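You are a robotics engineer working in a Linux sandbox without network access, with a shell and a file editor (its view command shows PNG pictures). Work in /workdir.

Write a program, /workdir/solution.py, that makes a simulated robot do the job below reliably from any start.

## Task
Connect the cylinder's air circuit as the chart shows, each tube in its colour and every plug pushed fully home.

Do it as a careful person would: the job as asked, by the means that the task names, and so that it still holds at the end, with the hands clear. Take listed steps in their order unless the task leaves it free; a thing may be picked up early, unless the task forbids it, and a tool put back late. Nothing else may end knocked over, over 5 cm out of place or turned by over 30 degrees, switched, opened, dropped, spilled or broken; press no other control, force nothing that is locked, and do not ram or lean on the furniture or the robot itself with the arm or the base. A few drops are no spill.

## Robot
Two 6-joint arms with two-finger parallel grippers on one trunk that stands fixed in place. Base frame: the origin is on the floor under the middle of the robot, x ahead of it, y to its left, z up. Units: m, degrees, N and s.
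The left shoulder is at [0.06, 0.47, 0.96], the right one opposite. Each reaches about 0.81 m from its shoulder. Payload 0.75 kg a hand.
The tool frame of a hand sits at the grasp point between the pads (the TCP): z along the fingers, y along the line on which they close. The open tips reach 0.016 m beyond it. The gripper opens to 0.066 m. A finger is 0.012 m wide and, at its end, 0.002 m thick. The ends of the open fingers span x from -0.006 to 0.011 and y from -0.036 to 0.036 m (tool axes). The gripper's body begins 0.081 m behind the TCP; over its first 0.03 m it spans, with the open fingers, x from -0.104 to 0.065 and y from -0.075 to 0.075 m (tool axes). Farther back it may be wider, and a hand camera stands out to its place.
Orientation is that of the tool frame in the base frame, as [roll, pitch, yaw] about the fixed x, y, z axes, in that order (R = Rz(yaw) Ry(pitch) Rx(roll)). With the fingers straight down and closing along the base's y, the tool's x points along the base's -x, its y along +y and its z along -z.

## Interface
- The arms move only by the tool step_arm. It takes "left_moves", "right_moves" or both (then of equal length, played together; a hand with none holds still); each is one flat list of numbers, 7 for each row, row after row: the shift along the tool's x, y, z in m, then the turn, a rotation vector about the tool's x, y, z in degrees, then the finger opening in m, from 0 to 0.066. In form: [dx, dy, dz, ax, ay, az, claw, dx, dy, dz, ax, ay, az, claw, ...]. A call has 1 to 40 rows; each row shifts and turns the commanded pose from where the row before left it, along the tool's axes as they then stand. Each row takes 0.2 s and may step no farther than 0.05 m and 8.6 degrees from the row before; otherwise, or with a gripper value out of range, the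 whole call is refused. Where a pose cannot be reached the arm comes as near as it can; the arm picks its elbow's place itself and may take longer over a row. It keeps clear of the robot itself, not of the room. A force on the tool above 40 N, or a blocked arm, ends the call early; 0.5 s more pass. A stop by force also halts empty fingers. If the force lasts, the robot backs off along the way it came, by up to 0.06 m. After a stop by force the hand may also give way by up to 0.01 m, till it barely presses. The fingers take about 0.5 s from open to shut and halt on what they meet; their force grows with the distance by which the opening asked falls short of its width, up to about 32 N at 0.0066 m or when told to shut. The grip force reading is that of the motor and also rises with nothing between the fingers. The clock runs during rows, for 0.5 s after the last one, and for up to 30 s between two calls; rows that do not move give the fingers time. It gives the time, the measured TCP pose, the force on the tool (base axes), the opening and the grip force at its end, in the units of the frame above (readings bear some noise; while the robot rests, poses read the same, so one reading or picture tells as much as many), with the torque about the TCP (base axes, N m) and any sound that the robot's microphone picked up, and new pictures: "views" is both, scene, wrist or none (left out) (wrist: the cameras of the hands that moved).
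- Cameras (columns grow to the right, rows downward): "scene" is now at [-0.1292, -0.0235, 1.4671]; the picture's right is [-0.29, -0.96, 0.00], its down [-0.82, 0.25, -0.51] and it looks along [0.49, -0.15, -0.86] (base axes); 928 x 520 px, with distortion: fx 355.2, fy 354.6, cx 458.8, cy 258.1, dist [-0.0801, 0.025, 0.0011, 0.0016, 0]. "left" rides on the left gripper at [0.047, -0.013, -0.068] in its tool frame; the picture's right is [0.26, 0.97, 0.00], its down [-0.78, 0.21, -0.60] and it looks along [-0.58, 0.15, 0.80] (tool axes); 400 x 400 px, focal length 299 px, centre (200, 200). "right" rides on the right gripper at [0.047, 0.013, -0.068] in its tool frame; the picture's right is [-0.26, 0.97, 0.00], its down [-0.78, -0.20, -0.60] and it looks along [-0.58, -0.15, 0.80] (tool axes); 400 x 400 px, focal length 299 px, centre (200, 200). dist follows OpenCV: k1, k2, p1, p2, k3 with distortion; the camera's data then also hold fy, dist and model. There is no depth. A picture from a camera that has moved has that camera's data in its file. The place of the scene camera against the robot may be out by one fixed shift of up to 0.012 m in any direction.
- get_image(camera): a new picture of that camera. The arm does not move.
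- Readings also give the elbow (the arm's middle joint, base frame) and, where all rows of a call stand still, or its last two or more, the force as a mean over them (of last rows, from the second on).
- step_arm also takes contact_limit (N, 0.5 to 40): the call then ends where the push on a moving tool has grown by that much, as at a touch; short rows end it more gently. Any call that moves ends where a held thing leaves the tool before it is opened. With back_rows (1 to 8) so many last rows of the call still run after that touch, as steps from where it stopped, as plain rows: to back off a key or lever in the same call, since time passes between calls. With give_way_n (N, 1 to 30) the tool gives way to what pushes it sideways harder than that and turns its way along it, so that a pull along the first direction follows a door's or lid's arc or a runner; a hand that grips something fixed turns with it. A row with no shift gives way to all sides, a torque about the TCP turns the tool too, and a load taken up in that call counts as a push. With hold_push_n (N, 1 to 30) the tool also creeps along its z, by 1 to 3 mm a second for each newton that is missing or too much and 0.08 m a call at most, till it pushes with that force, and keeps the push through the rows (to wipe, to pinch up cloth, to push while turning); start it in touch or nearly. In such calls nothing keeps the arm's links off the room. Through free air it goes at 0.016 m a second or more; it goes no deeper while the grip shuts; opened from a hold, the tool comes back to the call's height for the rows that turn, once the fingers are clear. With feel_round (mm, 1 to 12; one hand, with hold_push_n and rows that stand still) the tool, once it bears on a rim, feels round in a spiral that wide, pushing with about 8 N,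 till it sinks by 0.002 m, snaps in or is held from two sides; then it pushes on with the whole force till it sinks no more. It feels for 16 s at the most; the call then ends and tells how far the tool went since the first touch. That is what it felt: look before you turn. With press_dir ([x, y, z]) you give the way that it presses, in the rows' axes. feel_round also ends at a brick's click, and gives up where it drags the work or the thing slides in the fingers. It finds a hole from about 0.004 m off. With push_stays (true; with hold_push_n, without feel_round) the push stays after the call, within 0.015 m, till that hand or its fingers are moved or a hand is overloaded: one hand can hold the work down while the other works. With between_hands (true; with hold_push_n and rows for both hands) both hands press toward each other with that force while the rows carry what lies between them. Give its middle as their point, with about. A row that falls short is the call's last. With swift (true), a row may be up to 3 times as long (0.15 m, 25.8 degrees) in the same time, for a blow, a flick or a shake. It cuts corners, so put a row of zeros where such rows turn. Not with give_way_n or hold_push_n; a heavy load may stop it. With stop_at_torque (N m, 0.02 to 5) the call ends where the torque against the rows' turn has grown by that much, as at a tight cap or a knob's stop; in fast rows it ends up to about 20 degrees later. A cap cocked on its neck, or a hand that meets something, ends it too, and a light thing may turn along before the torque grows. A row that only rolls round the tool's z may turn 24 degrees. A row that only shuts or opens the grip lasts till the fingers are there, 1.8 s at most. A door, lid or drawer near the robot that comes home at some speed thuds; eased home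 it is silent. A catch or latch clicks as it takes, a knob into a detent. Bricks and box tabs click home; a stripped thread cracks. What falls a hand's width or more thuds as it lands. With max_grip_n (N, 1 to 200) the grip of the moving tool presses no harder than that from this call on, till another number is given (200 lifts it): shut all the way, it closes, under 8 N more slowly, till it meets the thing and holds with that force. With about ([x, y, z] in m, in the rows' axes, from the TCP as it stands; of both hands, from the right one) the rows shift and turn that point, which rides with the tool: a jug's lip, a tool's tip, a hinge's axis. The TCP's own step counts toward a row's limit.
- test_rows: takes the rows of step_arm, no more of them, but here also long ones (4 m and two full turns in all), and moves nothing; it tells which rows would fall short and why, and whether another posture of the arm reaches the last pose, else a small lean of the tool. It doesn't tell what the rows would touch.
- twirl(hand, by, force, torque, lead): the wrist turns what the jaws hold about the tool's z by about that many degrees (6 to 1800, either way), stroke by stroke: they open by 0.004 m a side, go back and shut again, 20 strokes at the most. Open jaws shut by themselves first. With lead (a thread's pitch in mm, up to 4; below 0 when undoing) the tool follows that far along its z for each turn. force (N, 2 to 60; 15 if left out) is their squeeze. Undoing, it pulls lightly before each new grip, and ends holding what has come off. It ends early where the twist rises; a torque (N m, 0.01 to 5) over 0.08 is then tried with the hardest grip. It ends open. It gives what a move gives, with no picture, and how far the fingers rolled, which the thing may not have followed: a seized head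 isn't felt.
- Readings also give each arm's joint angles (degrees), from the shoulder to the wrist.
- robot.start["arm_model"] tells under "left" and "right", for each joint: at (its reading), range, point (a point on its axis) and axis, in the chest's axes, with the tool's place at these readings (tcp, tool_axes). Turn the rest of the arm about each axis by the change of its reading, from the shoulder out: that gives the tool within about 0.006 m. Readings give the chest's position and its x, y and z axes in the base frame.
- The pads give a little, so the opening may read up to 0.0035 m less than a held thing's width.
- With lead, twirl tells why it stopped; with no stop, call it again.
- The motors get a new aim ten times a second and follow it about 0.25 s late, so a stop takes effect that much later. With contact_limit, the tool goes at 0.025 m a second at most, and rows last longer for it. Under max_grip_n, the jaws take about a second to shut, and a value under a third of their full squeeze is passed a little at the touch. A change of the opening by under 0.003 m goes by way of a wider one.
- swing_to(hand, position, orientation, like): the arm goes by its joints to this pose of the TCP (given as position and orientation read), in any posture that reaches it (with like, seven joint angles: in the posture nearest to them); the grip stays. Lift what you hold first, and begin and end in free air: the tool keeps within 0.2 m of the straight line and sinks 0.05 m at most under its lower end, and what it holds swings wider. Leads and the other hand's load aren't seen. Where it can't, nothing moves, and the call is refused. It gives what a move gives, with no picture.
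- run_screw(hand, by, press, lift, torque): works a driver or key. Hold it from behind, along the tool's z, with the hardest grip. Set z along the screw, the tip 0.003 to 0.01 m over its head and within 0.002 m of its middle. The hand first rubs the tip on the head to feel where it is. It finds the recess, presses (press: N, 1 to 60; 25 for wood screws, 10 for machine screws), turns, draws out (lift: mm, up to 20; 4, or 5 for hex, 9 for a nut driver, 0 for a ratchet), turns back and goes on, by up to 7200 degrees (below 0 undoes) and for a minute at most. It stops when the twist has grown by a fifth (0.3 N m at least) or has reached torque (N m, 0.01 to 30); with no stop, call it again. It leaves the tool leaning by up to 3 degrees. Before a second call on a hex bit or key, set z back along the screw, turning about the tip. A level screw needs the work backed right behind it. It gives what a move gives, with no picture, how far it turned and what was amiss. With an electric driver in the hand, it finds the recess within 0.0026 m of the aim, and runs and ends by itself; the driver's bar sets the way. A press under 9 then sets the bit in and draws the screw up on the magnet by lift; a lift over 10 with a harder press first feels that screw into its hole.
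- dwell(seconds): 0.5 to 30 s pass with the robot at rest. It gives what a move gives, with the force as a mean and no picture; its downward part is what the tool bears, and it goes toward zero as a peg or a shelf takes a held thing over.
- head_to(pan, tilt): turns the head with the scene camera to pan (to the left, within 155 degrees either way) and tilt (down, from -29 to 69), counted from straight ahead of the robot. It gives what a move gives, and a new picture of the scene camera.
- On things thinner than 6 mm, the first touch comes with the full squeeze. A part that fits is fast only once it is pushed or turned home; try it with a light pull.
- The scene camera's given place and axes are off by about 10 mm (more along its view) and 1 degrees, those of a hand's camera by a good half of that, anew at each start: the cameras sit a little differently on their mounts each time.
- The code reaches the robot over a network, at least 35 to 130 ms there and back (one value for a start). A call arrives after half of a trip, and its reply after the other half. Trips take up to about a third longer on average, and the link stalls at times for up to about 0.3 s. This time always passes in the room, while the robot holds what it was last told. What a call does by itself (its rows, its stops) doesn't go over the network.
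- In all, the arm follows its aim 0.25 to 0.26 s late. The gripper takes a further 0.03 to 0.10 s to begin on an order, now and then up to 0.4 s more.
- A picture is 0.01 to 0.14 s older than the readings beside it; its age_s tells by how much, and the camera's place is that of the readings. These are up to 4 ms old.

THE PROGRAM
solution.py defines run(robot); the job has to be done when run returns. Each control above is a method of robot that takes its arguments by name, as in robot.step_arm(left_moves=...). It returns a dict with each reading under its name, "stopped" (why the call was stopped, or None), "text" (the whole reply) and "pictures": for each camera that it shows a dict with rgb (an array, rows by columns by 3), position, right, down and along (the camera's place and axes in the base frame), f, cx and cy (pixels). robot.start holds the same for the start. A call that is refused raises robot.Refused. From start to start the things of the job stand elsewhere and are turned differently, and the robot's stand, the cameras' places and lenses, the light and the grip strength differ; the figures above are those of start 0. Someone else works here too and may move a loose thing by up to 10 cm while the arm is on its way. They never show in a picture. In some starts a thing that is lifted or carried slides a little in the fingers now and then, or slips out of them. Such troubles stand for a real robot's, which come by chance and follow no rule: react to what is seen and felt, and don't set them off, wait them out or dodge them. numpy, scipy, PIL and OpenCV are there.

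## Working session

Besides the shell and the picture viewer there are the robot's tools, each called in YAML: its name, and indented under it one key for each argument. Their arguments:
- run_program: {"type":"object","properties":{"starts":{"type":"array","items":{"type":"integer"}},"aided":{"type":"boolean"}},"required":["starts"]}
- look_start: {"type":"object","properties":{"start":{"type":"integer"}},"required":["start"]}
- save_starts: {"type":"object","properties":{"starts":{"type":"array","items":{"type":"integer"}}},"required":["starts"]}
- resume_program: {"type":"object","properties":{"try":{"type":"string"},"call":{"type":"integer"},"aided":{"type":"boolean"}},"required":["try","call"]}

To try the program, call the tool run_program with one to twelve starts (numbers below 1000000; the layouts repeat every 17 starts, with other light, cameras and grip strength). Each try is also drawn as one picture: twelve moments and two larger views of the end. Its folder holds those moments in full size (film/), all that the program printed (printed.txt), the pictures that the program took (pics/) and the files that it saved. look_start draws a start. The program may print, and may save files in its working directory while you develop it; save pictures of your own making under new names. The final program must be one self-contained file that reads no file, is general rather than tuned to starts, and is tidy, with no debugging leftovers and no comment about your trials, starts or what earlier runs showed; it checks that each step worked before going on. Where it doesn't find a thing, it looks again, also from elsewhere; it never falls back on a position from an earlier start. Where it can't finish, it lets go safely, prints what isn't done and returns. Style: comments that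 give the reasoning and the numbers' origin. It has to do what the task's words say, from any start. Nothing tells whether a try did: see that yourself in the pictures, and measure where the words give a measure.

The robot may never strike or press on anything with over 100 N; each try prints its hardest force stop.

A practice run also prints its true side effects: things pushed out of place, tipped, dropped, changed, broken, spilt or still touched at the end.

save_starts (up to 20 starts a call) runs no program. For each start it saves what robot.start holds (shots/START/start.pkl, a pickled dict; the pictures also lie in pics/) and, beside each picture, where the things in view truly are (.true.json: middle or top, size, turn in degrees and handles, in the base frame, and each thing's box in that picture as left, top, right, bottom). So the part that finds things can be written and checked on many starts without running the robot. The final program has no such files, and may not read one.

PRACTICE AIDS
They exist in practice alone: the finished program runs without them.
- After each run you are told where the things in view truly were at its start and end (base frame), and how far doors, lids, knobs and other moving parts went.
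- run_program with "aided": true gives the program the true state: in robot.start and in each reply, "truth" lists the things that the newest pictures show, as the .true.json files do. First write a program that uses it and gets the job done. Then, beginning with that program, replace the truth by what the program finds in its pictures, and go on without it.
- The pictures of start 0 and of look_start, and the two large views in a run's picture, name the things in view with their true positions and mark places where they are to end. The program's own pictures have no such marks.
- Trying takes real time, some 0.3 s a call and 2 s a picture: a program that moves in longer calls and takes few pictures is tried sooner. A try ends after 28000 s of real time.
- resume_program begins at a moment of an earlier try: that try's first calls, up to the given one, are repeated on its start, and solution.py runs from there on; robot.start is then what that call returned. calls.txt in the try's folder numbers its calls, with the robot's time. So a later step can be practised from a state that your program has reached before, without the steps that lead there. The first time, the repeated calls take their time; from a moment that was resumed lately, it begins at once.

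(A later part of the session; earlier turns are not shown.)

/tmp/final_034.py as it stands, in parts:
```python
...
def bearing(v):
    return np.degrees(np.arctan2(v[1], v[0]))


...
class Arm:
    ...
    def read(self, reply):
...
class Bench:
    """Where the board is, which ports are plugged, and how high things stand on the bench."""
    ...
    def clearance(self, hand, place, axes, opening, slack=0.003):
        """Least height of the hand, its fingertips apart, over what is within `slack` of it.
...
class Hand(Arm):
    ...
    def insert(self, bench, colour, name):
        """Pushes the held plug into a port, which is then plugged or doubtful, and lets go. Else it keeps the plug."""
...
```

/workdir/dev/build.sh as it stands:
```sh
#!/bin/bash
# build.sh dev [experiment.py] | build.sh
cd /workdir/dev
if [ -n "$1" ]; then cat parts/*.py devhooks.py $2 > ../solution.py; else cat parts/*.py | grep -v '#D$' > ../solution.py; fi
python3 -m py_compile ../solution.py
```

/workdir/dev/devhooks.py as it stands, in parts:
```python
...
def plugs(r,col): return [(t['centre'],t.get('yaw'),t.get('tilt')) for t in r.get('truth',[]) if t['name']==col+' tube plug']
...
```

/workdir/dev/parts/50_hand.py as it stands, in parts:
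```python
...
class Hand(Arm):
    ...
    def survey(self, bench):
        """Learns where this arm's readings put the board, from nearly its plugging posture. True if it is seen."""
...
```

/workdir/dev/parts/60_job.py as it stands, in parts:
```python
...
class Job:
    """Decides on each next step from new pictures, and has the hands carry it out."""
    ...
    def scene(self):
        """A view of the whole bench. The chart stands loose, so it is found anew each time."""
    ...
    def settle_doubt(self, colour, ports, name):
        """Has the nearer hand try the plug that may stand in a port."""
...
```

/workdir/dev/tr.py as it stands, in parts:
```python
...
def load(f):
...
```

```bash
cd /workdir; cat dev/devhooks.py; cat dev/edit.py; cat dev/exp/drop.py | head -60; grep -c '#D$' dev/parts/*
```

```text
# ---- development only ----
import pickle, time, os
LOG=[]
def near(r,name,p):
    c=[t for t in r.get('truth',[]) if t['name']==name]
    return min(c,key=lambda t:np.linalg.norm(np.array(t['centre'])-p)) if c else None
def plugs(r,col): return [(t['centre'],t.get('yaw'),t.get('tilt')) for t in r.get('truth',[]) if t['name']==col+' tube plug']
def said(r): return [l for l in r['text'].split('\n') if not l.startswith(('left','right','chest','head','t:'))]
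def mm(v): return (np.asarray(v)*1000).round(1)
class Spy:
    """logs every call"""
    def __init__(s,robot): s._r=robot; s.start=robot.start; s.Refused=robot.Refused; s.n=0; s.log=[]
    def __getattr__(s,name):
        f=getattr(s._r,name)
        def g(**kw):
            r=f(**kw); s.n+=1; s.last=r
            if kw.get('camera')=='scene': s.truth_scene=r.get('truth') or []
            s.log.append((s.n,name,kw,{k:v for k,v in r.items() if k!='pictures'}))
            if r.get('stopped') and 'it sank' not in r['stopped']: dbg('!!',name,'t',r.get('t'),'stopped:',r['stopped'],[ (r[h+'_position'],r[h+'_force'],r[h+'_joint angles']) for h in ('left','right') if h+'_moves' in kw])
            for l in r['text'].split('\n'):
                if l.startswith('heard') or 'out of reach' in l: dbg('  ',l)
            return r
        return g
    def dump(s): pickle.dump(s.log,open('log.pkl','wb')); pickle.dump(STATES,open('states.pkl','wb'))
M14S=[(.481,-.074),(.478,-.057),(.442,-.009),(.425,.069),(.469,.039),(.39,-.018),(.388,-.09),(.378,-.085),(.37,-.005),(.37,-.084),(.46,-.005),(.424,.052),(.378,-.067),(.487,-.106),(.436,-.082),(.363,-.129),(.382,.077)]
def start_no(): return int(os.getcwd().split('start')[-1].split('_')[0])
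PICS=[]
def snap(robot,cam,tag,A=None):
    r=robot.get_image(camera=cam); p=r['pictures'][cam]
    PICS.append(dict(tag=tag,cam=cam,pic=p,truth=r.get('truth'),place=None if A is None else A.place,axes=None if A is None else A.axes,gap=None if A is None else A.gap)); return r
def dump_pics():
    for p in PICS:
        if 'rgb' in p['pic']: p['pic']=dict(p['pic']); p['pic']['png']=cv2.imencode('.png',p['pic'].pop('rgb'))[1]
    pickle.dump(PICS,open('pics.pkl','wb'))
ROBOT=None; _LOGF=None
def dbg(*a):
    global _LOGF
    if _LOGF is None: _LOGF=open('dbg.txt','w')
    print('%3d'%ROBOT.n,*a,file=_LOGF,flush=True)
def deg(R): return np.degrees(cv2.Rodrigues(R)[0].ravel()).round(1)
def seat_text(p):
    m,t=p; below=np.array([-abs(t[2])*np.sign(t[0])*np.sign(t[2]),0,abs(t[0])])
    return 'ahead %.1f deep %.1f y %.1f slant %.0f side %.0f'%(1000*(m@t-(FINGERTIP@t).max()),1000*((FINGERTIP@below).max()-m@below),m[1]*1000,np.degrees(np.arctan2(t[0],t[2])),np.degrees(t[1]))
def dbg_pic(view,tag,a=(),b=()):
    im=np.ascontiguousarray(np.clip(view.rgb,0,255).astype(np.uint8)[...,::-1])
    for pts,col in((a,(0,255,0)),(b,(255,0,255))):
        for u in view.project(np.array(pts).reshape(-1,3)):
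            if np.all(np.abs(u)<5000): cv2.circle(im,tuple(np.round(u*8).astype(int)),10,col,-1,cv2.LINE_AA,3)
    cv2.imwrite('d%03d_%s.jpg'%(ROBOT.n,tag),im,[1,92])
def dbg_scene(tag):
    if DBG_SCENES: dbg_pic(View(ROBOT.get_image(camera='scene')['pictures']['scene']),tag)
def dbg_seated(h,bench,colour,name):
    if DBG_SCENES:
        v=h.look(h.tilt); h.see_held(v,colour,h.tilt); dbg('  seated tip',mm(h.tip_place()-bench.port(name)-h.offset)); dbg_pic(v,'seated'+name,[h.tip_place()],[bench.port(name)+h.offset])
def dbg_touch(h,bench,colour,name):
    if DBG_SCENES:
        v=h.look(h.tilt); h.see_held(v,colour,h.tilt); p,m=fit_port(v,bench.port(name)+h.offset,0.002,0.003); t=h.tip_place()
        ray=p-v.place; q=v.place+ray*(t[2]-v.place[2])/ray[2]
        dbg('  at touch: port %.2f'%m,mm(p-bench.port(name)-h.offset),'tip-port',mm(t-p),'tip-port on plane',mm(t-q)); dbg_pic(v,'touch'+name,[p+heading(a)*0.0075 for a in range(0,360,30)],[t])
def dbg_trace(views,bench,colour,plug,course,misses,finished):
    P=[np.array(t['centre']) for t in ROBOT.truth_scene if t['name']==colour+' tube plug']
    dbg('  trace miss %.1f'%misses.sum(),'end',mm(course[-1]-bench.origin),'to true plug',mm(min([distance(p,course[-1]) for p in P],default=0)))
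    ims=[]
    for v in views:
        im=np.ascontiguousarray(np.clip(v.rgb,0,255).astype(np.uint8)[...,::-1]); k=2 if im.shape[1]>500 else 1
        im=cv2.resize(im,None,fx=k,fy=k,interpolation=cv2.INTER_CUBIC)
        for pts,col in[(course,(0,255,0))]+[(f,(255,255,0)) for f in finished]:
            for u in v.project(pts):
                if np.all(np.abs(u)<5000): cv2.circle(im,tuple(np.round(((u+.5)*k-.5)*8).astype(int)),9,col,-1,cv2.LINE_AA,3)
        ims.append(im[280:680,620:1220] if k==2 else im)
    cv2.imwrite('d%03d_trace.jpg'%ROBOT.n,np.hstack(ims),[1,92])
    pickle.dump(dict(views=[dict(place=v.place,axes=v.axes,focal=v.focal,centre=v.centre,distortion=v.distortion,png=cv2.imencode('.png',np.clip(v.rgb,0,255).astype(np.uint8))[1]) for v in views],bench=(bench.origin,bench.chart,bench.chart_yaw,bench.plugged),colour=colour,plug=tuple(plug),truth=P),open('t%04d.pkl'%ROBOT.n,'wb'))
DBG_SCENES=False
STATES=[]
def dbg_state(h,tag,port,view=None,**kw):
    if 'truth' not in ROBOT.start: return
    if view is None: ROBOT.get_image(camera=h.hand)
    r=ROBOT.last; p=dict(r['pictures'][h.hand]); p['png']=cv2.imencode('.png',p.pop('rgb'))[1]
    STATES.append(dict(tag=tag,n=ROBOT.n,hand=h.hand,pic=p,truth=r.get('truth'),port=port,held=h.held and tuple(h.held),tilt=h.tilt,shift=h.shift,place=h.place,axes=h.axes,gap=h.gap,camera=(h.camera_place,h.camera_axes),snapped=h.snapped,**kw))
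_run=run
def run(robot):
    global ROBOT
    ROBOT=Spy(robot)
    try: MAIN(ROBOT)
    finally: ROBOT.dump()
MAIN=_run
def sub(f,a,b):
    f='/workdir/dev/parts/'+f; s=open(f).read(); assert s.count(a)==1,(f,a,s.count(a)); open(f,'w').write(s.replace(a,b))
def between(f,a,b,new):
    f='/workdir/dev/parts/'+f; s=open(f).read(); i=s.index(a); j=len(s) if b is None else s.index(b,i); open(f,'w').write(s[:i]+new+s[j:])
# stress: the second plug of each tube is dropped once at a random place; some whole tubes too
DBG_SCENES=False; MOST_STEPS=13
RND=np.random.default_rng(start_no()); DROPPED=set(); _insert=Hand.insert
def insert(self,bench,colour,name):
    ports=[t[1:] for t in CIRCUIT if name in t[1:]][0]; anchor=bench.anchor(ports); key=(ports,bool(anchor))
    if key not in DROPPED and RND.random()<(1 if anchor else 0.25):
        DROPPED.add(key)
        for _ in range(200):
            c=bench.port(anchor) if anchor else bench.origin+BOARD_MIDDLE
            p=at_height(c+heading(RND.uniform(0,360))*RND.uniform(0.03,0.27),RND.uniform(0.85,0.9) if anchor else 0.95)
            axes=self.plugging_axes(self.azimuth_to(p))
            if within_reach(self.hand,p,axes) and bench.clearance(self.hand,p,axes,0.03)>0.025 and p[0]>0.27 and bench.height(p,0.03)<0.83:
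                self.carry(bench,p,axes,0.9); dbg('DROP',name,mm(p-bench.origin)); self.let_go(); return
    _insert(self,bench,colour,name)
Hand.insert=insert
_drag=Hand.drag
def drag(self,*a):
    global DBG_SCENES
    DBG_SCENES=True
    try: _drag(self,*a)
    finally: DBG_SCENES=False
Hand.drag=drag
dev/parts/10_geometry.py:0
dev/parts/20_arm.py:0
dev/parts/30_bench.py:0
dev/parts/35_plan.py:0
dev/parts/40_vision.py:4
dev/parts/50_hand.py:28
dev/parts/60_job.py:11
```

```bash
cd /workdir; ls -d runs/0{24,26,28,29,31}_start* | tr '\n' ' '; echo; sed -n 1,60p runs/028_start1*0/dbg.txt | cut -c1-200 | head -70; grep -n '#D$' dev/parts/50_hand.py dev/parts/60_job.py | cut -c1-210
```

```text
runs/024_start110 runs/024_start111 runs/024_start113 runs/024_start114 runs/024_start115 runs/024_start116 runs/024_start119 runs/024_start15 runs/024_start16 runs/024_start3 runs/026_start122 runs/026_start123 runs/026_start124 runs/026_start125 runs/026_start126 runs/026_start127 runs/026_start128 runs/026_start129 runs/026_start130 runs/026_start131 runs/026_start132 runs/026_start133 runs/028_start108 runs/028_start114 runs/028_start120 runs/028_start122 runs/028_start123 runs/028_start125 runs/028_start127 runs/028_start129 runs/028_start132 runs/028_start133 runs/029_start108 runs/029_start114 runs/029_start120 runs/029_start122 runs/029_start127 runs/029_start129 runs/029_start132 runs/029_start133 runs/031_start114 runs/031_start120 runs/031_start129 runs/031_start132 
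  7   shift [-2.3 -1.7 -0.2] [-2.3 -1.5 -0.4]
  9   shift [-2.3 -2.   1.4] [-2.3 -1.7 -0.2]
 12   shift [-2.2 -2.   1.6] [-2.3 -2.   1.4]
 14   shift [-2.4 -1.4 -0.5] [-2.3 -1.7 -0.2]
 16   shift [-2.2 -1.5 -0.2] [-2.2 -1.5 -0.2]
 16 survey left shift [-2.2 -1.5 -0.2] [ -1.9 -23.2  -0.7] [ 2.3 -1.1 -5.1] 4
 19   shift [-2.3 -1.4 -0.4] [-2.2 -1.5 -0.2]
 19 survey left shift [-2.2 -1.5 -0.2] [ -0.9 -22.8   0.2] [ 2.5 -1.3 -5. ] 5
 22   shift [-2.4 -1.5 -0.5] [-2.3 -1.5 -0.4]
 22 survey left shift [-2.3 -1.5 -0.4] [ -3.1 -24.   -1.5] [ 2.1 -1.2 -5.2] 5
 27   shift [ 1.9  2.3 13.5] [ 2.   2.  13.2]
 29   shift [ 1.9  2.  14.3] [ 1.9  2.3 13.5]
 32   shift [ 1.9  2.1 14.1] [ 1.9  2.1 14.1]
 34   shift [ 2.   2.4 13.1] [ 1.9  2.3 13.5]
 36   shift [4.3 2.9 7.1] [ 1.9  2.3 13.5]
 36 survey right shift [ 1.9  2.3 13.5] [ -2.7 -20.8   3.5] [ 0.4 -1.7  1.9] 7
 39 bench [ 0.483 -0.071  0.791] scene error [ -1.8 -21.8   0. ] [array([ 0.9, -1. ,  0.2]), array([-0.9,  1. ,  3.5])]
 40 chart 0.44 [276.  96. -51.] -6 M14 0.00 M1 0.19 M4 0.00 M2 0.00 C 0.00 R 0.00 P2 0.00 P1 0.16 B 0.31 A 0.34
 40 scene red 0.0 (21,329) -80; 0.0 (74,335) -80; 0.0 (132,299) -100; 0.0 (177,282) -109; 11.5 (4,517) 180;
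 40 MOVE red hand over right R 5.1 ('left', 65, False, 0, 0, 0, 0.026, 0.003) [ 21.2 329.4 -44.7] (array([ -15. , -319.5]), -120)
 42   shift [-2.3 -1.7  0.3] [-2.2 -1.5 -0.2]
 42   near 1.26 0.48 [-10.3  -4.1  -2.2] yaw -80->-89 pitch 3
 42   grasp ('left', 65, False, 0, 0, 0, 0.026, 0.003)
 44   shift [-2.4 -1.7  0. ] [-2.2 -1.5 -0.2]
 44   near 1.32 0.53 [-1.3 -2.7  0.7] yaw -89->-89 pitch 1
 48   down [-1.3 -0.4  0.1] [-0.3 -0.1  5.8]
 51   held 0.52 gap 0.0115 ahead 3.8 deep 5.3 y 0.4 slant 63 side -1
 55   shift [ 2.   2.4 13.4] [ 1.9  2.3 13.5]
 55   near 1.16 0.53 [16.2 57.   0.6] yaw -180->-66 pitch -86
 57   shift [ 2.   2.4 13.4] [ 1.9  2.3 13.5]
 57   near 1.34 0.52 [ 5.4 -0.1  0. ] yaw -66->-78 pitch -85
 59   shift [ 2.   2.5 13.2] [ 2.   2.4 13.4]
 59   near 1.38 0.63 [-3.4 -4.1  1.1] yaw -78->-67 pitch -85
 61   shift [ 2.   2.5 13.2] [ 2.   2.4 13.4]
 61   near 1.37 0.61 [-0.5 -0.4 -0.2] yaw -67->-59 pitch -86
 63   shift [ 2.   2.5 13.2] [ 2.   2.4 13.4]
 63   near 1.34 0.56 [-0.5  0.2 -0.1] yaw -59->-76 pitch -85
 65   shift [ 1.9  2.4 13.3] [ 2.   2.4 13.4]
 65   near 1.33 0.57 [-0.1 -0.4 -0. ] yaw -76->-76 pitch -85
 71   held 0.53 gap 0.0115 ahead 3.4 deep 4.6 y -0.1 slant 58 side 1
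 83   held 0.51 gap 0.0115 ahead 3.6 deep 4.9 y -0.3 slant 59 side 0
 83   port R 0.65 [-2.6 -2.1  1.4] tip [-27.1 -23.3  11.9] tilt [-15.4  -5.1]
 85   held 0.49 gap 0.0115 ahead 3.6 deep 4.8 y -0.3 slant 60 side 0
 85   port R 0.77 [-2.1  1.1 -0.2] tip [ -8.2 -15.   14. ] tilt [-5.3 -3.3]
 87   held 0.52 gap 0.0115 ahead 3.6 deep 4.9 y -0.3 slant 59 side 0
 87   port R 0.26 [ 1.5 -1.2  1.7] tip [-4.2  0.2  0.3] tilt [-1.5 -0.3]
 92   settled [ 0.4 -0.5  3. ]
 93   touch [ 1.4 -0.2  0.8] [-4.2 -2.9  3.6]
 95   felt [ 2.2 -1.6 -4.8] [-3.5 -2.2  2.4] ): it sank and bears again, or i
 96   bear 9 0 [-1.8 -1.  -0.8] [ 6.5 -2.9 13. ]
 97   bear 12 0 [-0.7 -1.6 -1.6] [-11.3   1.6  15.1]
 98    heard: snap
 98   bear 12 9 [-0.  -1.5 -6.3] [-1.1  1.5 14.7]
106 chart 0.44 [276.  96. -51.] -6 M14 0.00 M1 0.20 M4 0.00 M2 0.35 C 0.00 R* 0.80 P2 0.00 P1 0.16 B 0.32 A 0.34
106   loose 0.0 (21,-265)  0; 0.0 (128,299) L 30; 0.0 (177,282) L 30; 14.5 (229,-63)  0; 29.7 (75,-91)  0; 29.9 (110,-81)  0;
106 scene red 0.0 (21,-265) 170; 14.5 (229,-63) -170; 29.7 (75,-91) -170; 29.9 (110,-81) 0;
106 MOVE red plug in right M2 1.2 ('right', 61, False, 0, 0, 0, 0.026, 0.003) [  21.4 -265.8  -44.7] None
108   near 1.19 0.52 [ 0.6 -2.7 -2.9] yaw 170->171 pitch 2
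108   grasp ('right', 61, False, 0, 0, 0, 0.026, 0.003)
110   near 1.24 0.51 [-1.  -0.9  1.3] yaw 171->170 pitch 5
dev/parts/50_hand.py:43:            dbg('  shift', mm(self.shifts[-1]), mm(self.shift)) #D
dev/parts/50_hand.py:96:            dbg('survey', self.hand, 'shift', mm(self.shift), mm(origin - bench.origin), deg(tilt), count) #D
dev/parts/50_hand.py:97:            dbg_pic(view, 'survey', [self.place + tilt @ (origin + p - self.place) for p in PORTS.values()]) #D
dev/parts/50_hand.py:120:        dbg('  round', mm(origin - bench.origin), deg(turn), '%.2f' % match) #D
dev/parts/50_hand.py:143:            dbg('  held %.2f gap %.4f' % (match, self.gap), seat_text(Plug((plug.middle - self.place) @ axes, plug.tip @ axes))) #D
dev/parts/50_hand.py:147:        dbg_pic(view, 'notheld') #D
dev/parts/50_hand.py:160:        dbg('  missed, gap', self.gap) #D
dev/parts/50_hand.py:211:        dbg('  down', mm(self.place - place), self.force) #D
dev/parts/50_hand.py:233:        dbg('  stretch', mm(shift), '%.2f' % match) #D
dev/parts/50_hand.py:234:        dbg_pic(views[0], 'stretchA', drag.stretch + self.offset + shift, drag.stretch + self.offset); dbg_pic(views[1], 'stretchB', drag.stretch + self.offset + shift, drag.stretch + s
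dev/parts/50_hand.py:242:        dbg('  down', mm(self.place - place), self.force) #D
dev/parts/50_hand.py:244:        dbg('  shut', self.gap) #D
dev/parts/50_hand.py:249:                dbg('  caught', self.gap, mm(self.place - forward(self.hand, self.wanted)[0]), self.force) #D
dev/parts/50_hand.py:251:            dbg('  dragged', self.gap, mm(self.place - pose[0]), self.force) #D
dev/parts/50_hand.py:252:            dbg_scene('dragged') #D
dev/parts/50_hand.py:343:            dbg('  put down', site and (mm(site.middle - bench.origin)[:2], round(bearing(site.tip))), self.gap) #D
dev/parts/50_hand.py:383:        dbg_state(self, 'port', port, view, name=name, match=match, expected=expected, colour=colour) #D
dev/parts/50_hand.py:384:        dbg('  port', name, '%.2f' % match, mm(port - bench.port(name) - self.offset), 'tip', mm(self.tip_place() - port), 'tilt', (mm(self.tilt.T @ self.axes @ self.held.tip)[:2] * 0.0
dev/parts/50_hand.py:385:        dbg_pic(view, 'port' + name, [port + heading(a) * 0.0075 for a in range(0, 360, 30)], [self.tip_place()]) #D
dev/parts/50_hand.py:415:                dbg_state(self, 'seated', bench.port(name) + self.offset) #D
dev/parts/50_hand.py:426:        dbg('  settled', mm(self.tip_place() - port)) #D
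dev/parts/50_hand.py:428:        dbg('  touch', mm(self.tip_place() - port), self.force) #D
dev/parts/50_hand.py:429:        dbg_state(self, 'touch', port) #D
dev/parts/50_hand.py:433:            dbg('  felt', mm(self.tip_place() - port), self.force, (self.reply['stopped'] or '')[28:60]) #D
dev/parts/50_hand.py:443:            dbg('  overshoot', mm(self.overshoot)) #D
dev/parts/50_hand.py:451:            dbg('  pull', force, mm(self.place[2] - low), (self.force @ rot_z(bearing(self.axes[:, 2]))).round(1)) #D
dev/parts/50_hand.py:463:        z0 = self.place.copy() #D
dev/parts/50_hand.py:469:                    dbg('  bear', force, sway, mm((self.place - z0) @ rot_z(bearing(self.axes[:, 2]))), (self.force @ rot_z(bearing(self.axes[:, 2]))).round(1)) #D
dev/parts/60_job.py:36:        dbg('chart %.2f' % match, mm(chart[0] - self.bench.origin), chart[1], *['%s %.2f' % (n + '*' * (n in self.bench.plugged), stands_in(view, self.bench, n)) for n in PORTS]) #D
dev/parts/60_job.py:78:        dbg('bench', self.bench.origin.round(3), 'scene error', mm(error), [mm(h.offset) for h in self.hands.values()]) #D
dev/parts/60_job.py:96:        dbg_pic(view, 'scene_' + colour, [p.middle + p.tip * d for c, p in found for d in (0, 0.02) if c < SURE], [p.middle for c, p in found if c >= SURE]) #D
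dev/parts/60_job.py:112:        dbg('  loose', *['%.1f (%d,%d) %s %d;' % (c, *mm(p.middle - self.bench.origin)[:2], 'L' * int(l), g) for (c, p), l, g in zip(found, loose, gaps[0, 1:])]) #D
dev/parts/60_job.py:170:                    dbg('  option', i, hand, 'miss %.1f room %d cost %.1f' % (misses[near].sum(), room * 1000, found[-1].cost)) #D
dev/parts/60_job.py:186:        dbg_trace(views, bench, colour, plug, course, misses, finished) #D
dev/parts/60_job.py:204:            dbg('scene', colour, *['%.1f (%d,%d) %d;' % (c, *mm(p.middle - self.bench.origin)[:2], bearing(p.tip)) for c, p in sightings]) #D
dev/parts/60_job.py:231:        dbg('  grasp', grasp and tuple(grasp[1:])) #D
dev/parts/60_job.py:265:        dbg('RECHECK', name, ways[:1]) #D
dev/parts/60_job.py:279:            dbg('MOVE', colour, move.kind, move.route.hand, move.route.port, '%.1f' % move.cost, tuple(move.grasp[1:]), mm(move.sighting.plug.middle - bench.origin), move.route.site and 
dev/parts/60_job.py:309:                import traceback; dbg('!! EXC', traceback.format_exc()) #D
```

```bash
cd /workdir; cat > /tmp/yaw.py <<'E'
import sys,glob,re,pickle,numpy as np
sys.path.insert(0,'/workdir'); import importlib.util
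sp=importlib.util.spec_from_file_location('S','/tmp/final_034.py'); S=importlib.util.module_from_spec(sp); sp.loader.exec_module(S)
from scipy.spatial.transform import Rotation
rows=[]
for d in sorted(sum((glob.glob('runs/%s_start*'%a) for a in sys.argv[1:]),[])):
    try: log={n:(name,kw,r) for n,name,kw,r in pickle.load(open(d+'/log.pkl','rb'))}
    except Exception as e: continue
    L=open(d+'/dbg.txt').read().split('\n'); origin=None; plugged=set(); hand=None; first=None; prev=-9; offs={}
    for l in L:
        if m:=re.search(r'^ *\d+ bench \[(.*?)\]',l): origin=np.array(m[1].split(),float)
        if ' chart ' in l: plugged=set(re.findall(r'(\w+)\* ',l))
        if m:=re.search(r'MOVE \w+ [\w ]+? (left|right) (\w+) ',l): hand=m[1]
        if m:=re.search(r'^ *(\d+) +port (\w+) ([-\d.]+)',l):
            n=int(m[1]); k=max(i for i in range(n) if i in log and hand+'_orientation' in log[i][2]); r=log[k][2]
            A=Rotation.from_euler('xyz',r[hand+'_orientation'],degrees=True).as_matrix(); p=np.array(r[hand+'_position']); az=S.bearing(A[:,2])
            b=S.Bench(origin,origin+[0.4,0,-0.05],0,plugged)
            cl=b.clearance(hand,p,A,0.012)
            tip=np.array(re.search(r'tip \[(.*?)\]',l)[1].split(),float)
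            stage=0 if np.hypot(*tip[:2])>29 or n-prev>7 else stage+1
            if stage==0: first=az
            prev=n
            rows.append((d[5:],n,hand,m[2],stage,round(az-first),round(cl*1000),r[hand+'_joint angles'][4:6],round(np.degrees(np.arccos(-A[2,2])))))
print(len(rows))
for st in (0,1,2):
    R=[r for r in rows if r[4]==st]; print(st,len(R),'drift',np.percentile([abs(r[5]) for r in R],[50,75,90,97,99,100]),'clear',np.percentile([r[6] for r in R],[0,1,3,10,25,50]))
for r in rows:
    if abs(r[5])>11 or r[6]<0: print(r)
E
python3 /tmp/yaw.py 024 026 028 029 031 032 033
```

```text
1971
0 725 drift [0. 0. 0. 0. 0. 0.] clear [-5.  8. 20. 30. 41. 56.]
1 653 drift [ 1.   2.   6.8 15.  19.  24. ] clear [-29.  -7.   4.  21.  31.  42.]
2 593 drift [ 2.    3.    9.   18.   22.08 29.  ] clear [-26.    -8.16   9.04  23.    28.    33.  ]
('024_start110', 307, 'left', 'A', 2, -1, -3, [5.5, -50.2], 64)
('024_start110', 325, 'left', 'A', 0, 0, -4, [15.8, -38.1], 59)
('024_start110', 327, 'left', 'A', 1, 1, -11, [14.4, -53.9], 66)
('024_start110', 329, 'left', 'A', 2, 3, -11, [12.4, -57.4], 68)
('024_start113', 78, 'right', 'R', 1, 19, 51, [-68.4, -6.1], 55)
('024_start113', 80, 'right', 'R', 2, 23, 34, [-71.4, -9.8], 57)
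('024_start114', 171, 'right', 'R', 2, 1, -19, [-28.2, -33.5], 65)
('024_start119', 83, 'right', 'R', 1, 17, 41, [-68.3, -7.5], 54)
('024_start119', 85, 'right', 'R', 2, 18, 35, [-67.5, -7.8], 55)
('024_start119', 196, 'left', 'M4', 1, 19, 40, [55.5, -6.6], 62)
('024_start119', 198, 'left', 'M4', 2, 17, 30, [57.5, -6.9], 64)
('024_start119', 264, 'right', 'P2', 1, 12, 42, [-61.0, -1.6], 54)
('024_start119', 266, 'right', 'P2', 2, 14, 35, [-65.4, -3.3], 57)
('024_start15', 85, 'right', 'R', 1, 16, 42, [-46.7, -35.3], 63)
('024_start15', 102, 'right', 'R', 2, -13, 11, [31.8, -47.6], 72)
('024_start15', 439, 'right', 'B', 1, 12, 59, [-34.0, -15.7], 52)
('024_start15', 441, 'right', 'B', 2, 17, 40, [-32.4, -29.6], 60)
('024_start16', 326, 'right', 'M14', 1, 15, 21, [-59.7, -12.6], 54)
('024_start16', 328, 'right', 'M14', 2, 17, 5, [-58.1, -16.0], 57)
('024_start16', 355, 'right', 'P2', 1, 4, -7, [-16.9, 7.8], 56)
('024_start16', 357, 'right', 'P2', 2, 4, -17, [-17.6, 8.7], 58)
('024_start16', 373, 'right', 'P2', 2, 1, -2, [-36.9, 10.4], 59)
('026_start123', 79, 'right', 'R', 1, 21, 52, [-64.0, -13.3], 58)
('026_start123', 81, 'right', 'R', 2, 24, 31, [-62.6, -16.8], 61)
('026_start123', 94, 'right', 'R', 2, 19, 29, [-121.2, -10.0], 52)
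('026_start126', 273, 'right', 'P2', 1, 2, -5, [-10.2, -20.9], 61)
('026_start126', 275, 'right', 'P2', 2, 3, -8, [-9.9, -19.1], 61)
('026_start127', 306, 'right', 'P2', 1, 24, -6, [-68.9, -14.1], 55)
('026_start127', 308, 'right', 'P2', 2, 27, -10, [-67.7, -18.5], 60)
('026_start128', 77, 'right', 'R', 1, 16, 46, [-53.6, -27.2], 57)
('026_start128', 79, 'right', 'R', 2, 15, 43, [-54.2, -23.3], 56)
('026_start128', 230, 'right', 'P2', 1, 3, -2, [-38.9, -9.3], 53)
('026_start128', 232, 'right', 'P2', 2, 3, -5, [-40.2, -7.4], 53)
('026_start129', 81, 'right', 'R', 1, 13, 43, [-54.3, -3.2], 59)
('026_start129', 83, 'right', 'R', 2, 18, 32, [-55.8, -9.4], 63)
('026_start130', 153, 'left', 'C', 1, -16, 10, [-62.5, -30.7], 62)
('026_start130', 155, 'left', 'C', 2, -16, 19, [-60.3, -32.2], 65)
('026_start131', 131, 'right', 'R', 1, 6, -20, [-30.5, -44.6], 71)
('026_start131', 133, 'right', 'R', 2, 5, -26, [-31.0, -41.7], 70)
('028_start108', 301, 'right', 'P2', 1, 0, -11, [-9.0, -18.5], 59)
('028_start120', 85, 'right', 'R', 1, 13, 43, [-44.6, -4.9], 55)
('028_start120', 87, 'right', 'R', 2, 19, 23, [-46.2, -14.7], 59)
('028_start120', 254, 'right', 'M14', 1, -18, 45, [49.7, -25.0], 57)
('028_start120', 256, 'right', 'M14', 2, -18, 32, [50.3, -27.0], 59)
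('028_start120', 1000, 'right', 'B', 1, 17, 57, [-46.8, -9.9], 55)
('028_start120', 1002, 'right', 'B', 2, 19, 50, [-48.4, -10.8], 56)
('028_start123', 313, 'right', 'P2', 1, 23, -21, [-49.4, -19.2], 69)
('028_start123', 315, 'right', 'P2', 2, 20, -26, [-48.3, -14.6], 69)
('028_start123', 515, 'right', 'P2', 1, 6, -14, [-36.5, -2.4], 60)
('028_start125', 265, 'right', 'P2', 1, -18, 27, [67.8, -20.1], 56)
('028_start125', 267, 'right', 'P2', 2, -18, 42, [67.4, -22.8], 58)
('028_start127', 257, 'right', 'P2', 2, -12, 28, [-107.0, 31.3], 64)
('028_start129', 76, 'right', 'R', 1, 12, 44, [-49.3, -1.4], 58)
('028_start129', 169, 'left', 'C', 2, 12, 35, [-105.2, 0.7], 55)
('028_start133', 531, 'right', 'C', 1, -15, 26, [51.7, -18.1], 63)
('028_start133', 533, 'right', 'C', 2, -13, 33, [51.6, -17.6], 65)
('029_start108', 1438, 'right', 'P2', 1, -1, -1, [11.6, -33.9], 68)
('029_start108', 1961, 'left', 'A', 1, 0, -2, [3.0, -46.8], 63)
('029_start108', 1963, 'left', 'A', 2, -1, -5, [3.9, -46.1], 64)
('029_start108', 1982, 'left', 'A', 0, 0, -5, [12.5, -42.5], 62)
('029_start114', 644, 'left', 'M4', 2, 12, 32, [-76.0, -1.7], 56)
('029_start120', 95, 'right', 'R', 2, 28, 22, [-43.7, -34.0], 71)
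('029_start120', 377, 'left', 'M4', 1, 12, 45, [34.8, -4.5], 63)
('029_start120', 379, 'left', 'M4', 2, 12, 27, [36.5, -7.3], 65)
('029_start120', 1250, 'right', 'B', 1, 15, 53, [-60.5, -5.6], 52)
('029_start120', 1252, 'right', 'B', 2, 27, 34, [-52.8, -24.2], 62)
('029_start127', 193, 'left', 'R', 1, 12, 51, [34.9, 1.0], 57)
('029_start127', 195, 'left', 'R', 2, 14, 35, [45.7, -4.3], 61)
('029_start127', 1005, 'left', 'P2', 2, 12, 49, [31.2, 3.8], 41)
('029_start133', 313, 'right', 'M4', 1, -12, 36, [47.0, -42.2], 65)
('029_start133', 361, 'right', 'C', 1, 9, -7, [-38.3, -13.3], 61)
('029_start133', 423, 'right', 'C', 1, -15, 15, [-116.0, 33.7], 68)
('031_start120', 92, 'right', 'R', 2, 19, 37, [-37.3, -18.3], 63)
('031_start120', 733, 'right', 'M14', 1, 16, 47, [-59.2, -23.3], 55)
('031_start120', 735, 'right', 'M14', 2, 15, 49, [-59.4, -20.1], 54)
('031_start120', 883, 'right', 'M2', 2, -17, 49, [39.0, -33.2], 63)
('031_start120', 914, 'right', 'M2', 2, 16, 46, [-39.8, -37.8], 65)
('031_start120', 1598, 'right', 'B', 1, 20, 57, [-55.1, -12.7], 55)
('031_start120', 1600, 'right', 'B', 2, 21, 39, [-55.1, -13.9], 56)
('031_start129', 181, 'left', 'C', 1, 17, 34, [51.7, -6.8], 57)
('031_start129', 183, 'left', 'C', 2, 15, 25, [52.1, -6.1], 57)
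('032_start114', 271, 'left', 'C', 2, 12, 32, [-68.7, -0.6], 54)
('032_start114', 288, 'left', 'C', 2, 14, 33, [-57.8, 0.6], 53)
('032_start120', 85, 'right', 'R', 2, 17, 28, [-36.7, -12.9], 60)
('032_start120', 100, 'right', 'R', 1, 23, 34, [-72.5, -12.8], 55)
('032_start120', 102, 'right', 'R', 2, 29, 35, [-66.6, -24.8], 63)
('032_start120', 758, 'right', 'P2', 1, 1, -29, [-21.4, -24.5], 69)
('032_start120', 1183, 'right', 'R', 2, -19, -1, [44.3, -9.8], 58)
('032_start120', 1697, 'right', 'M1', 2, 17, 40, [-47.2, -31.6], 58)
('032_start120', 1806, 'right', 'B', 1, 13, 55, [-65.3, -3.1], 51)
('032_start120', 1808, 'right', 'B', 2, 18, 46, [-70.7, -7.3], 53)
('032_start129', 77, 'right', 'R', 1, -20, 36, [60.7, -8.7], 61)
('032_start129', 79, 'right', 'R', 2, -22, 15, [58.4, -14.5], 65)
('033_start114', 418, 'left', 'P2', 1, -5, -5, [-55.5, -44.1], 68)
('033_start114', 424, 'left', 'P2', 2, -2, -5, [-45.5, -43.3], 69)
('033_start114', 440, 'left', 'P2', 2, -8, -4, [-58.7, -43.9], 68)
('033_start132', 503, 'right', 'C', 2, 17, 32, [-73.1, -5.9], 58)
```

```bash
cd /workdir; cat >> /tmp/yaw.py <<'E'
print('-----')
out=[]
for r in rows:
    if r[4]!=2: continue
    L=open('runs/'+r[0]+'/dbg.txt').read().split('\n'); i=next(i for i,l in enumerate(L) if re.match(r' *%d +port '%r[1],l))
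    seg=[]
    for l in L[i+1:]:
        if re.search(r'^ *\d+ +(port|chart|held|put down)',l): break
        seg.append(l)
    T='\n'.join(seg)
    if 'touch' not in T: continue
    out.append((abs(r[5]),abs(r[7][1]),r[6],'snap' in T,'passed its limit' in T))
o=np.array(out,float); print(len(o),o[:,3].mean())
for nm,c,bins in(('drift',0,[0,3,6,11,17,40]),('bend',1,[0,5,10,15,25,40,90]),('clear',2,[-99,0,10,25,35,99])):
    print(nm,[(a,int(((o[:,c]>=a)&(o[:,c]<b)).sum()),round(o[(o[:,c]>=a)&(o[:,c]<b),3].mean(),2),int(o[(o[:,c]>=a)&(o[:,c]<b),4].sum())) for a,b in zip(bins,bins[1:])])
E
python3 /tmp/yaw.py 024 026 028 029 031 032 033 | sed -n '/-----/,$p'; grep -h "passed its limit" runs/02[4689]_start*/dbg.txt runs/03[0-3]_start*/dbg.txt | wc -l;  for f in runs/02[46]_start*/dbg.txt; do grep -B3 "passed its limit" $f | cut -c1-220 | sed "s|^|${f:5:12} |"; done | head -50
```

```text
-----
593 0.821247892074199
drift [(0, 389, np.float64(0.83), 0), (3, 114, np.float64(0.86), 0), (6, 43, np.float64(0.77), 0), (11, 21, np.float64(0.76), 0), (17, 26, np.float64(0.69), 0)]
bend [(0, 24, np.float64(0.92), 0), (5, 54, np.float64(0.89), 0), (10, 96, np.float64(0.86), 0), (15, 167, np.float64(0.87), 0), (25, 192, np.float64(0.81), 0), (40, 58, np.float64(0.57), 0)]
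clear [(-99, 14, np.float64(0.57), 0), (0, 4, np.float64(0.75), 0), (10, 70, np.float64(0.66), 0), (25, 259, np.float64(0.85), 0), (35, 244, np.float64(0.86), 0)]
24
```

```bash
cd /workdir; cat > dev/exp/repush.py <<'E'
DBG_SCENES=False
def MAIN(robot):
    z=[0,0,0,0,0,0,0.066]
    robot.start=robot.step_arm(left_moves=z,right_moves=z,views='both')
    job=Job(robot); print(job.survey())
    job.bench.plugged={'R','M2','C','M4','M14','P2'}
    job.scene(); print(plugs(robot.last,'yellow'))
    job.settle_doubt('yellow',['M14','P2'],'M14')
    job.scene(); print(plugs(robot.last,'yellow'),job.bench.plugged,job.bench.doubtful)
E
dev/build.sh dev exp/repush.py
```

```text
(no output)
```

resume_program:
  try: "034_start140"
  call: 307
  aided: true

```text
start 140: the program ran to its end; ended at 701 s after 68 calls; force stops 0; side effects: none; picture: runs/042_start140/film.png
truly, at the start (base frame, m): blue air tube middle [0.35, 0.413, 0.743]; blue tube plug middle [0.284, 0.323, 0.746], turned -23.0 degrees; blue tube plug middle [0.332, 0.303, 0.746], turned -23.0 degrees; blue air tube middle [0.639, -0.286, 0.743]; blue tube plug middle [0.614, -0.177, 0.746], turned -1.0 degrees; blue tube plug middle [0.666, -0.177, 0.746], turned -1.0 degrees; yellow air tube middle [0.49, -0.309, 0.743]; yellow tube plug middle [0.431, -0.214, 0.746], turned 18.0 degrees; yellow tube plug middle [0.48, -0.197, 0.746], turned 18.0 degrees; red air tube middle [0.547, 0.444, 0.743]; red tube plug middle [0.536, 0.332, 0.746], turned 8.0 degrees; red tube plug middle [0.588, 0.34, 0.746], turned 8.0 degrees; red air tube middle [0.469, 0.426, 0.743]; red tube plug middle [0.429, 0.321, 0.746], turned -7.0 degrees; red tube plug middle [0.481, 0.314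, 0.746], turned -7.0 degrees; circuit chart middle [0.765, 0.12, 0.873], turned -94.0 degrees
truly, at the end (base frame, m): blue air tube middle [0.35, 0.413, 0.743]; blue tube plug middle [0.284, 0.323, 0.746], turned -23.0 degrees; blue tube plug middle [0.332, 0.303, 0.746], turned -23.0 degrees; blue air tube middle [0.639, -0.286, 0.743]; blue tube plug middle [0.614, -0.177, 0.746], turned -1.0 degrees; blue tube plug middle [0.666, -0.177, 0.746], turned -1.0 degrees; yellow air tube middle [0.462, 0.043, 0.804]; yellow tube plug middle [0.431, 0.026, 0.799], turned 82.0 degrees; yellow tube plug middle [0.516, 0.12, 0.768], turned 174.0 degrees; red air tube middle [0.518, -0.017, 0.797]; red tube plug middle [0.571, -0.025, 0.799], turned 66.0 degrees; red tube plug middle [0.457, -0.062, 0.799], turned -118.0 degrees; red air tube middle [0.54, 0.03, 0.814]; red tube plug middle [0.571, 0.095, 0.799], turned -168.0 degrees; red tube plug middle [0.457, -0.016, 0.799], turned 165.0 degrees
True
[([0.431, 0.026, 0.801], 78.0, 1), ([0.516, 0.12, 0.768], 175.0, 61)]
[([0.431, 0.026, 0.799], 82.0, 1), ([0.516, 0.12, 0.768], 174.0, 61)] {'R', 'C', 'M14', 'P2', 'M4', 'M2'} set()
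```

```bash
cd /workdir; grep -v " shift " runs/042_start140/dbg.txt | cut -c1-200; ls runs/042_start140/pics | head -8; python3 - <<'E'
import pickle
L=pickle.load(open('/workdir/runs/042_start140/log.pkl','rb'))
for n,name,kw,r in L[:8]:
    print(n,name,[(t['centre'],t['tilt']) for t in r.get('truth') or [] if t['name']=='yellow tube plug'])
E
```

```text
 33 bench [0.432 0.028 0.791] scene error [ 0.8  9.3 -0. ] [array([ 3.1, -1.3,  0.8]), array([-3.1,  1.3, -7.5])]
 34 chart 0.39 [248. 100. -51.] 0 M14* 0.73 M1 0.49 M4* 0.57 M2* 0.71 C* 0.77 R* 0.78 P2* 0.53 P1 0.21 B 0.39 A 0.35
 34 RECHECK M14 [Way(cost=0.0, hand='left', slant=55, flipped=False)]
 36   near 1.18 0.41 [-3.2 -1.1 -1.9] yaw -180->-78 pitch -88
 38   near 1.18 0.43 [-0.2 -0.  -0. ] yaw -78->-75 pitch -88
 40   near 1.19 0.48 [ 1.9 -1.6 -2.2] yaw -75->167 pitch -85
 42   near 1.18 0.49 [-0.5  0.4  0.4] yaw 167->166 pitch -85
 49   held 0.44 gap 0.0115 ahead 1.8 deep 4.8 y 0.2 slant 56 side -1
 50   bear 9 0 [-0.2  0.4  0.1] [ 7.8 -0.3  2. ]
 51   bear 12 0 [-0.   0.2 -2.2] [ 2.3  1.1 11.6]
 52   bear 12 9 [ 1.8  0.5 -2.7] [-15.2   0.9  23. ]
 53   bear 15 9 [ 1.6  0.7 -2.7] [-5.2 -0.1 25.4]
 54   bear 18 9 [ 1.8  0.8 -2.8] [-12.6   0.7  24.9]
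 55   pull 3 0.2 [-6.5  0.2  0.4]
 56   pull 6 0.8 [ 2.  -0.6 -4.4]
 57   pull 9 2.2 [-5.2 -0.8 -7.2]
 58   pull 12 3.3 [  3.7   0.3 -10. ]
 59   bear 12 9 [-2.1  0.6  1.8] [6.4 0.4 1.2]
 60   bear 17 9 [-2.1  1.1 -0.9] [ 5.   1.3 11. ]
 61   bear 22 6 [-1.8  1.1 -2.2] [-0.5 -1.2 27. ]
 68 chart 0.39 [248. 100. -51.] 0 M14* 0.74 M1 0.49 M4* 0.58 M2* 0.71 C* 0.77 R* 0.77 P2* 0.53 P1 0.22 B 0.39 A 0.36
354_scene.json
354_scene.png
355_left.json
355_left.png
355_right.json
355_right.png
355_scene.json
355_scene.png
1 step_arm [([0.431, 0.026, 0.801], 1), ([0.516, 0.12, 0.768], 61)]
2 head_to [([0.431, 0.026, 0.801], 1), ([0.516, 0.12, 0.768], 61)]
3 step_arm [([0.431, 0.026, 0.801], 1), ([0.516, 0.12, 0.768], 61)]
4 get_image [([0.431, 0.026, 0.801], 1), ([0.516, 0.12, 0.768], 61)]
5 step_arm [([0.431, 0.026, 0.801], 1), ([0.516, 0.12, 0.768], 61)]
6 get_image [([0.431, 0.026, 0.801], 1), ([0.516, 0.12, 0.768], 61)]
7 step_arm [([0.431, 0.026, 0.801], 1), ([0.516, 0.12, 0.768], 61)]
8 step_arm [([0.431, 0.026, 0.801], 1), ([0.516, 0.12, 0.768], 61)]
```

```bash
cd /workdir; cat > /tmp/cl.py <<'E'
exec(open('/tmp/yaw.py').read().split('rows=[]')[0])
b=S.Bench(np.array([.432,.028,.791]),np.array([.83,0,.74]),0,{'R','M2','C','M4','M14'})
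for p,o in (([0.4352,0.1239,0.82],[-161.2,66.2,-82.9]),([0.4367,0.1113,0.857],[-171.0,52.2,-126.6])):
    A=Rotation.from_euler('xyz',o,degrees=True).as_matrix()
    print([round(1000*b.clearance('right',np.array(p)-[-.003,.001,-.0075],A,0.012,s)) for s in (0.003,0,-0.003,-0.006)])
E
python3 /tmp/cl.py; sed -i "s/cl=b.clearance(hand,p,A,0.012)/cl=b.clearance(hand,p,A,0.012); more=[round(1000*b.clearance(hand,p,A,0.012,s)) for s in (0,-0.003,-0.006)]/; s/round(np.degrees(np.arccos(-A\[2,2\])))))/round(np.degrees(np.arccos(-A[2,2]))),more,r[hand+'_force']))/; s/if abs(r\[5\])>11 or r\[6\]<0/if r[6]<-3/" /tmp/yaw.py; python3 /tmp/yaw.py 024 026 028 029 031 032 033 | sed '/-----/,$d'
```

```text
[-34, -32, -32, -32]
[52, 52, 76, 76]
1971
0 725 drift [0. 0. 0. 0. 0. 0.] clear [-5.  8. 20. 30. 41. 56.]
1 653 drift [ 1.   2.   6.8 15.  19.  24. ] clear [-29.  -7.   4.  21.  31.  42.]
2 593 drift [ 2.    3.    9.   18.   22.08 29.  ] clear [-26.    -8.16   9.04  23.    28.    33.  ]
('024_start110', 325, 'left', 'A', 0, 0, -4, [15.8, -38.1], 59, [-4, -4, 27], [-1.7, 2.2, 1.6])
('024_start110', 327, 'left', 'A', 1, 1, -11, [14.4, -53.9], 66, [-11, -11, -2], [-1.1, 1.9, 2.9])
('024_start110', 329, 'left', 'A', 2, 3, -11, [12.4, -57.4], 68, [-11, -3, -3], [-1.4, 1.7, 2.2])
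('024_start114', 171, 'right', 'R', 2, 1, -19, [-28.2, -33.5], 65, [-19, 26, 26], [-2.3, -2.4, 0.9])
('024_start16', 355, 'right', 'P2', 1, 4, -7, [-16.9, 7.8], 56, [-7, -7, -7], [0.7, 0.6, 0.8])
('024_start16', 357, 'right', 'P2', 2, 4, -17, [-17.6, 8.7], 58, [-17, -5, 16], [-2.3, -6.7, 1.9])
('026_start126', 273, 'right', 'P2', 1, 2, -5, [-10.2, -20.9], 61, [-5, 17, 17], [-2.3, -2.5, 2.0])
('026_start126', 275, 'right', 'P2', 2, 3, -8, [-9.9, -19.1], 61, [-8, -8, -8], [-3.2, -3.5, 1.4])
('026_start127', 306, 'right', 'P2', 1, 24, -6, [-68.9, -14.1], 55, [-6, -6, -6], [-2.6, -1.5, 2.4])
('026_start127', 308, 'right', 'P2', 2, 27, -10, [-67.7, -18.5], 60, [-10, -10, 1], [-2.4, -3.5, 2.5])
('026_start128', 232, 'right', 'P2', 2, 3, -5, [-40.2, -7.4], 53, [-4, -4, 29], [-2.7, -3.8, 1.4])
('026_start131', 131, 'right', 'R', 1, 6, -20, [-30.5, -44.6], 71, [3, 3, 3], [-2.5, -1.6, 1.4])
('026_start131', 133, 'right', 'R', 2, 5, -26, [-31.0, -41.7], 70, [-26, 19, 19], [-2.4, -1.9, 2.1])
('028_start108', 301, 'right', 'P2', 1, 0, -11, [-9.0, -18.5], 59, [-11, -11, 35], [-2.1, -2.1, 1.1])
('028_start123', 313, 'right', 'P2', 1, 23, -21, [-49.4, -19.2], 69, [-21, -20, -20], [-5.7, -3.9, 7.0])
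('028_start123', 315, 'right', 'P2', 2, 20, -26, [-48.3, -14.6], 69, [-18, -18, -18], [-2.9, -2.6, 5.2])
('028_start123', 515, 'right', 'P2', 1, 6, -14, [-36.5, -2.4], 60, [-14, 8, 31], [-0.3, -4.2, 2.1])
('029_start108', 1963, 'left', 'A', 2, -1, -5, [3.9, -46.1], 64, [23, 23, 23], [-1.4, 3.2, 2.2])
('029_start108', 1982, 'left', 'A', 0, 0, -5, [12.5, -42.5], 62, [-5, -5, 8], [-0.8, 2.5, 2.0])
('029_start133', 361, 'right', 'C', 1, 9, -7, [-38.3, -13.3], 61, [-7, 38, 38], [-0.1, 0.1, 1.0])
('032_start120', 758, 'right', 'P2', 1, 1, -29, [-21.4, -24.5], 69, [-29, -29, -6], [0.1, 0.3, 0.7])
('033_start114', 418, 'left', 'P2', 1, -5, -5, [-55.5, -44.1], 68, [18, 18, 21], [-2.9, 2.0, 2.8])
('033_start114', 424, 'left', 'P2', 2, -2, -5, [-45.5, -43.3], 69, [18, 18, 18], [-3.0, 1.5, 1.2])
('033_start114', 440, 'left', 'P2', 2, -8, -4, [-58.7, -43.9], 68, [-4, -4, 19], [-3.2, 2.4, 2.8])
```

```bash
cd /workdir; grep -h "!! " runs/02[4689]_start*/dbg.txt runs/03[0-3]_start*/dbg.txt | sed 's/.*stopped: //; s/\[(\[.*//; s/[0-9.]\+/N/g' | sort | uniq -c | sort -rn | cut -c1-220; for f in runs/02[89]_start*/dbg.txt runs/03[0-3]_start*/dbg.txt; do grep -B1 "passed its limit" $f | grep -v "passed its\|^--" | cut -c1-110 | sed "s|^|${f:5:12} |"; done
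```

```text
     16 stopped in row N (right hand): the force on the tool passed its limit at N N (the readings are from after the stop); the commanded pose is now the measured one 
     13 stopped in row N (right hand): the force on the tool changed by as much as was asked; the commanded pose now lies on the row's line, as far along as the tool got 
      9 stopped in row N (left hand): the held thing left the tool; the commanded pose is now the measured one 
      9 stopped in row N (left hand): the force on the tool changed by as much as was asked; the commanded pose now lies on the row's line, as far along as the tool got 
      7 stopped in row N (right hand): the held thing left the tool; the commanded pose is now the measured one 
      6 stopped in row N (left hand): the force on the tool passed its limit at N N (the readings are from after the stop); the commanded pose is now the measured one 
      3 stopped in row N (right hand): the arm was blocked; the commanded pose is now the measured one 
      3 stopped in row N (left hand): the arm was blocked; the commanded pose is now the measured one 
      2 stopped (right hand): the force on the tool passed its limit at N N (the readings are from after the stop); the commanded pose is now the measured one []
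028_start133 134   near 0.93 0.41 [-0.3  3.9 -9.9] yaw -33->-36 pitch -34
028_start133 139   eased [-9.3 26.4 38.7] [-15.5   5.1  22.6]
028_start133 145   grasp ('right', 90, False, -12, 24, -0.019, 0.014, 0.002)
029_start122 624   lower -4.0 [-0.1  1.1  0.4] [-2.6  1.3  7.5]
029_start127 627   shut 0.0009 33.4
029_start132 1652   dragged 0.0058 [ 44.2 138.4  48. ] [-1.8  1.7  2.4]
030_start114 335   near 1.15 0.58 [ 1.8  0.7 -1.7] yaw -127->-127 pitch 5
030_start114 1639   put down (array([  69.8, -327.1]), -70) 0.0033
030_start114 1643    heard: pop
030_start114 1647 RECHECK M2 [Way(cost=0.0, hand='right', slant=55, flipped=False)]
030_start129 1862   down [2.9 2.2 6.2] [-10.1   9.8   9.7]
030_start129 5182   down [2.2 2.6 2.2] [-4.7  4.1  6.6]
031_start114 957    heard: pop
031_start114 1092   stretch [ 8.7 -1.1 -3.6] 0.53
032_start120 722   put down (array([ -48.6, -275.7]), -100) 0.0115
032_start120 966   pull 9 13.9 [-0.7  0.6 -0.6]
032_start129 709   near 1.03 0.30 [  9.3  -9.6 -15.8] yaw 102->97 pitch -18
032_start132 813   stretch [ 0.8 -4.6 -7.5] 0.47
033_start116 274   down [-0.9 -1.4 -0.1] [-0.6  0.   1.8]
033_start125 710   put down (array([ -48.6, -275.7]), -85) 0.0115
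033_start125 711   put down (array([  -0., -280.]), -75) 0.0113
```

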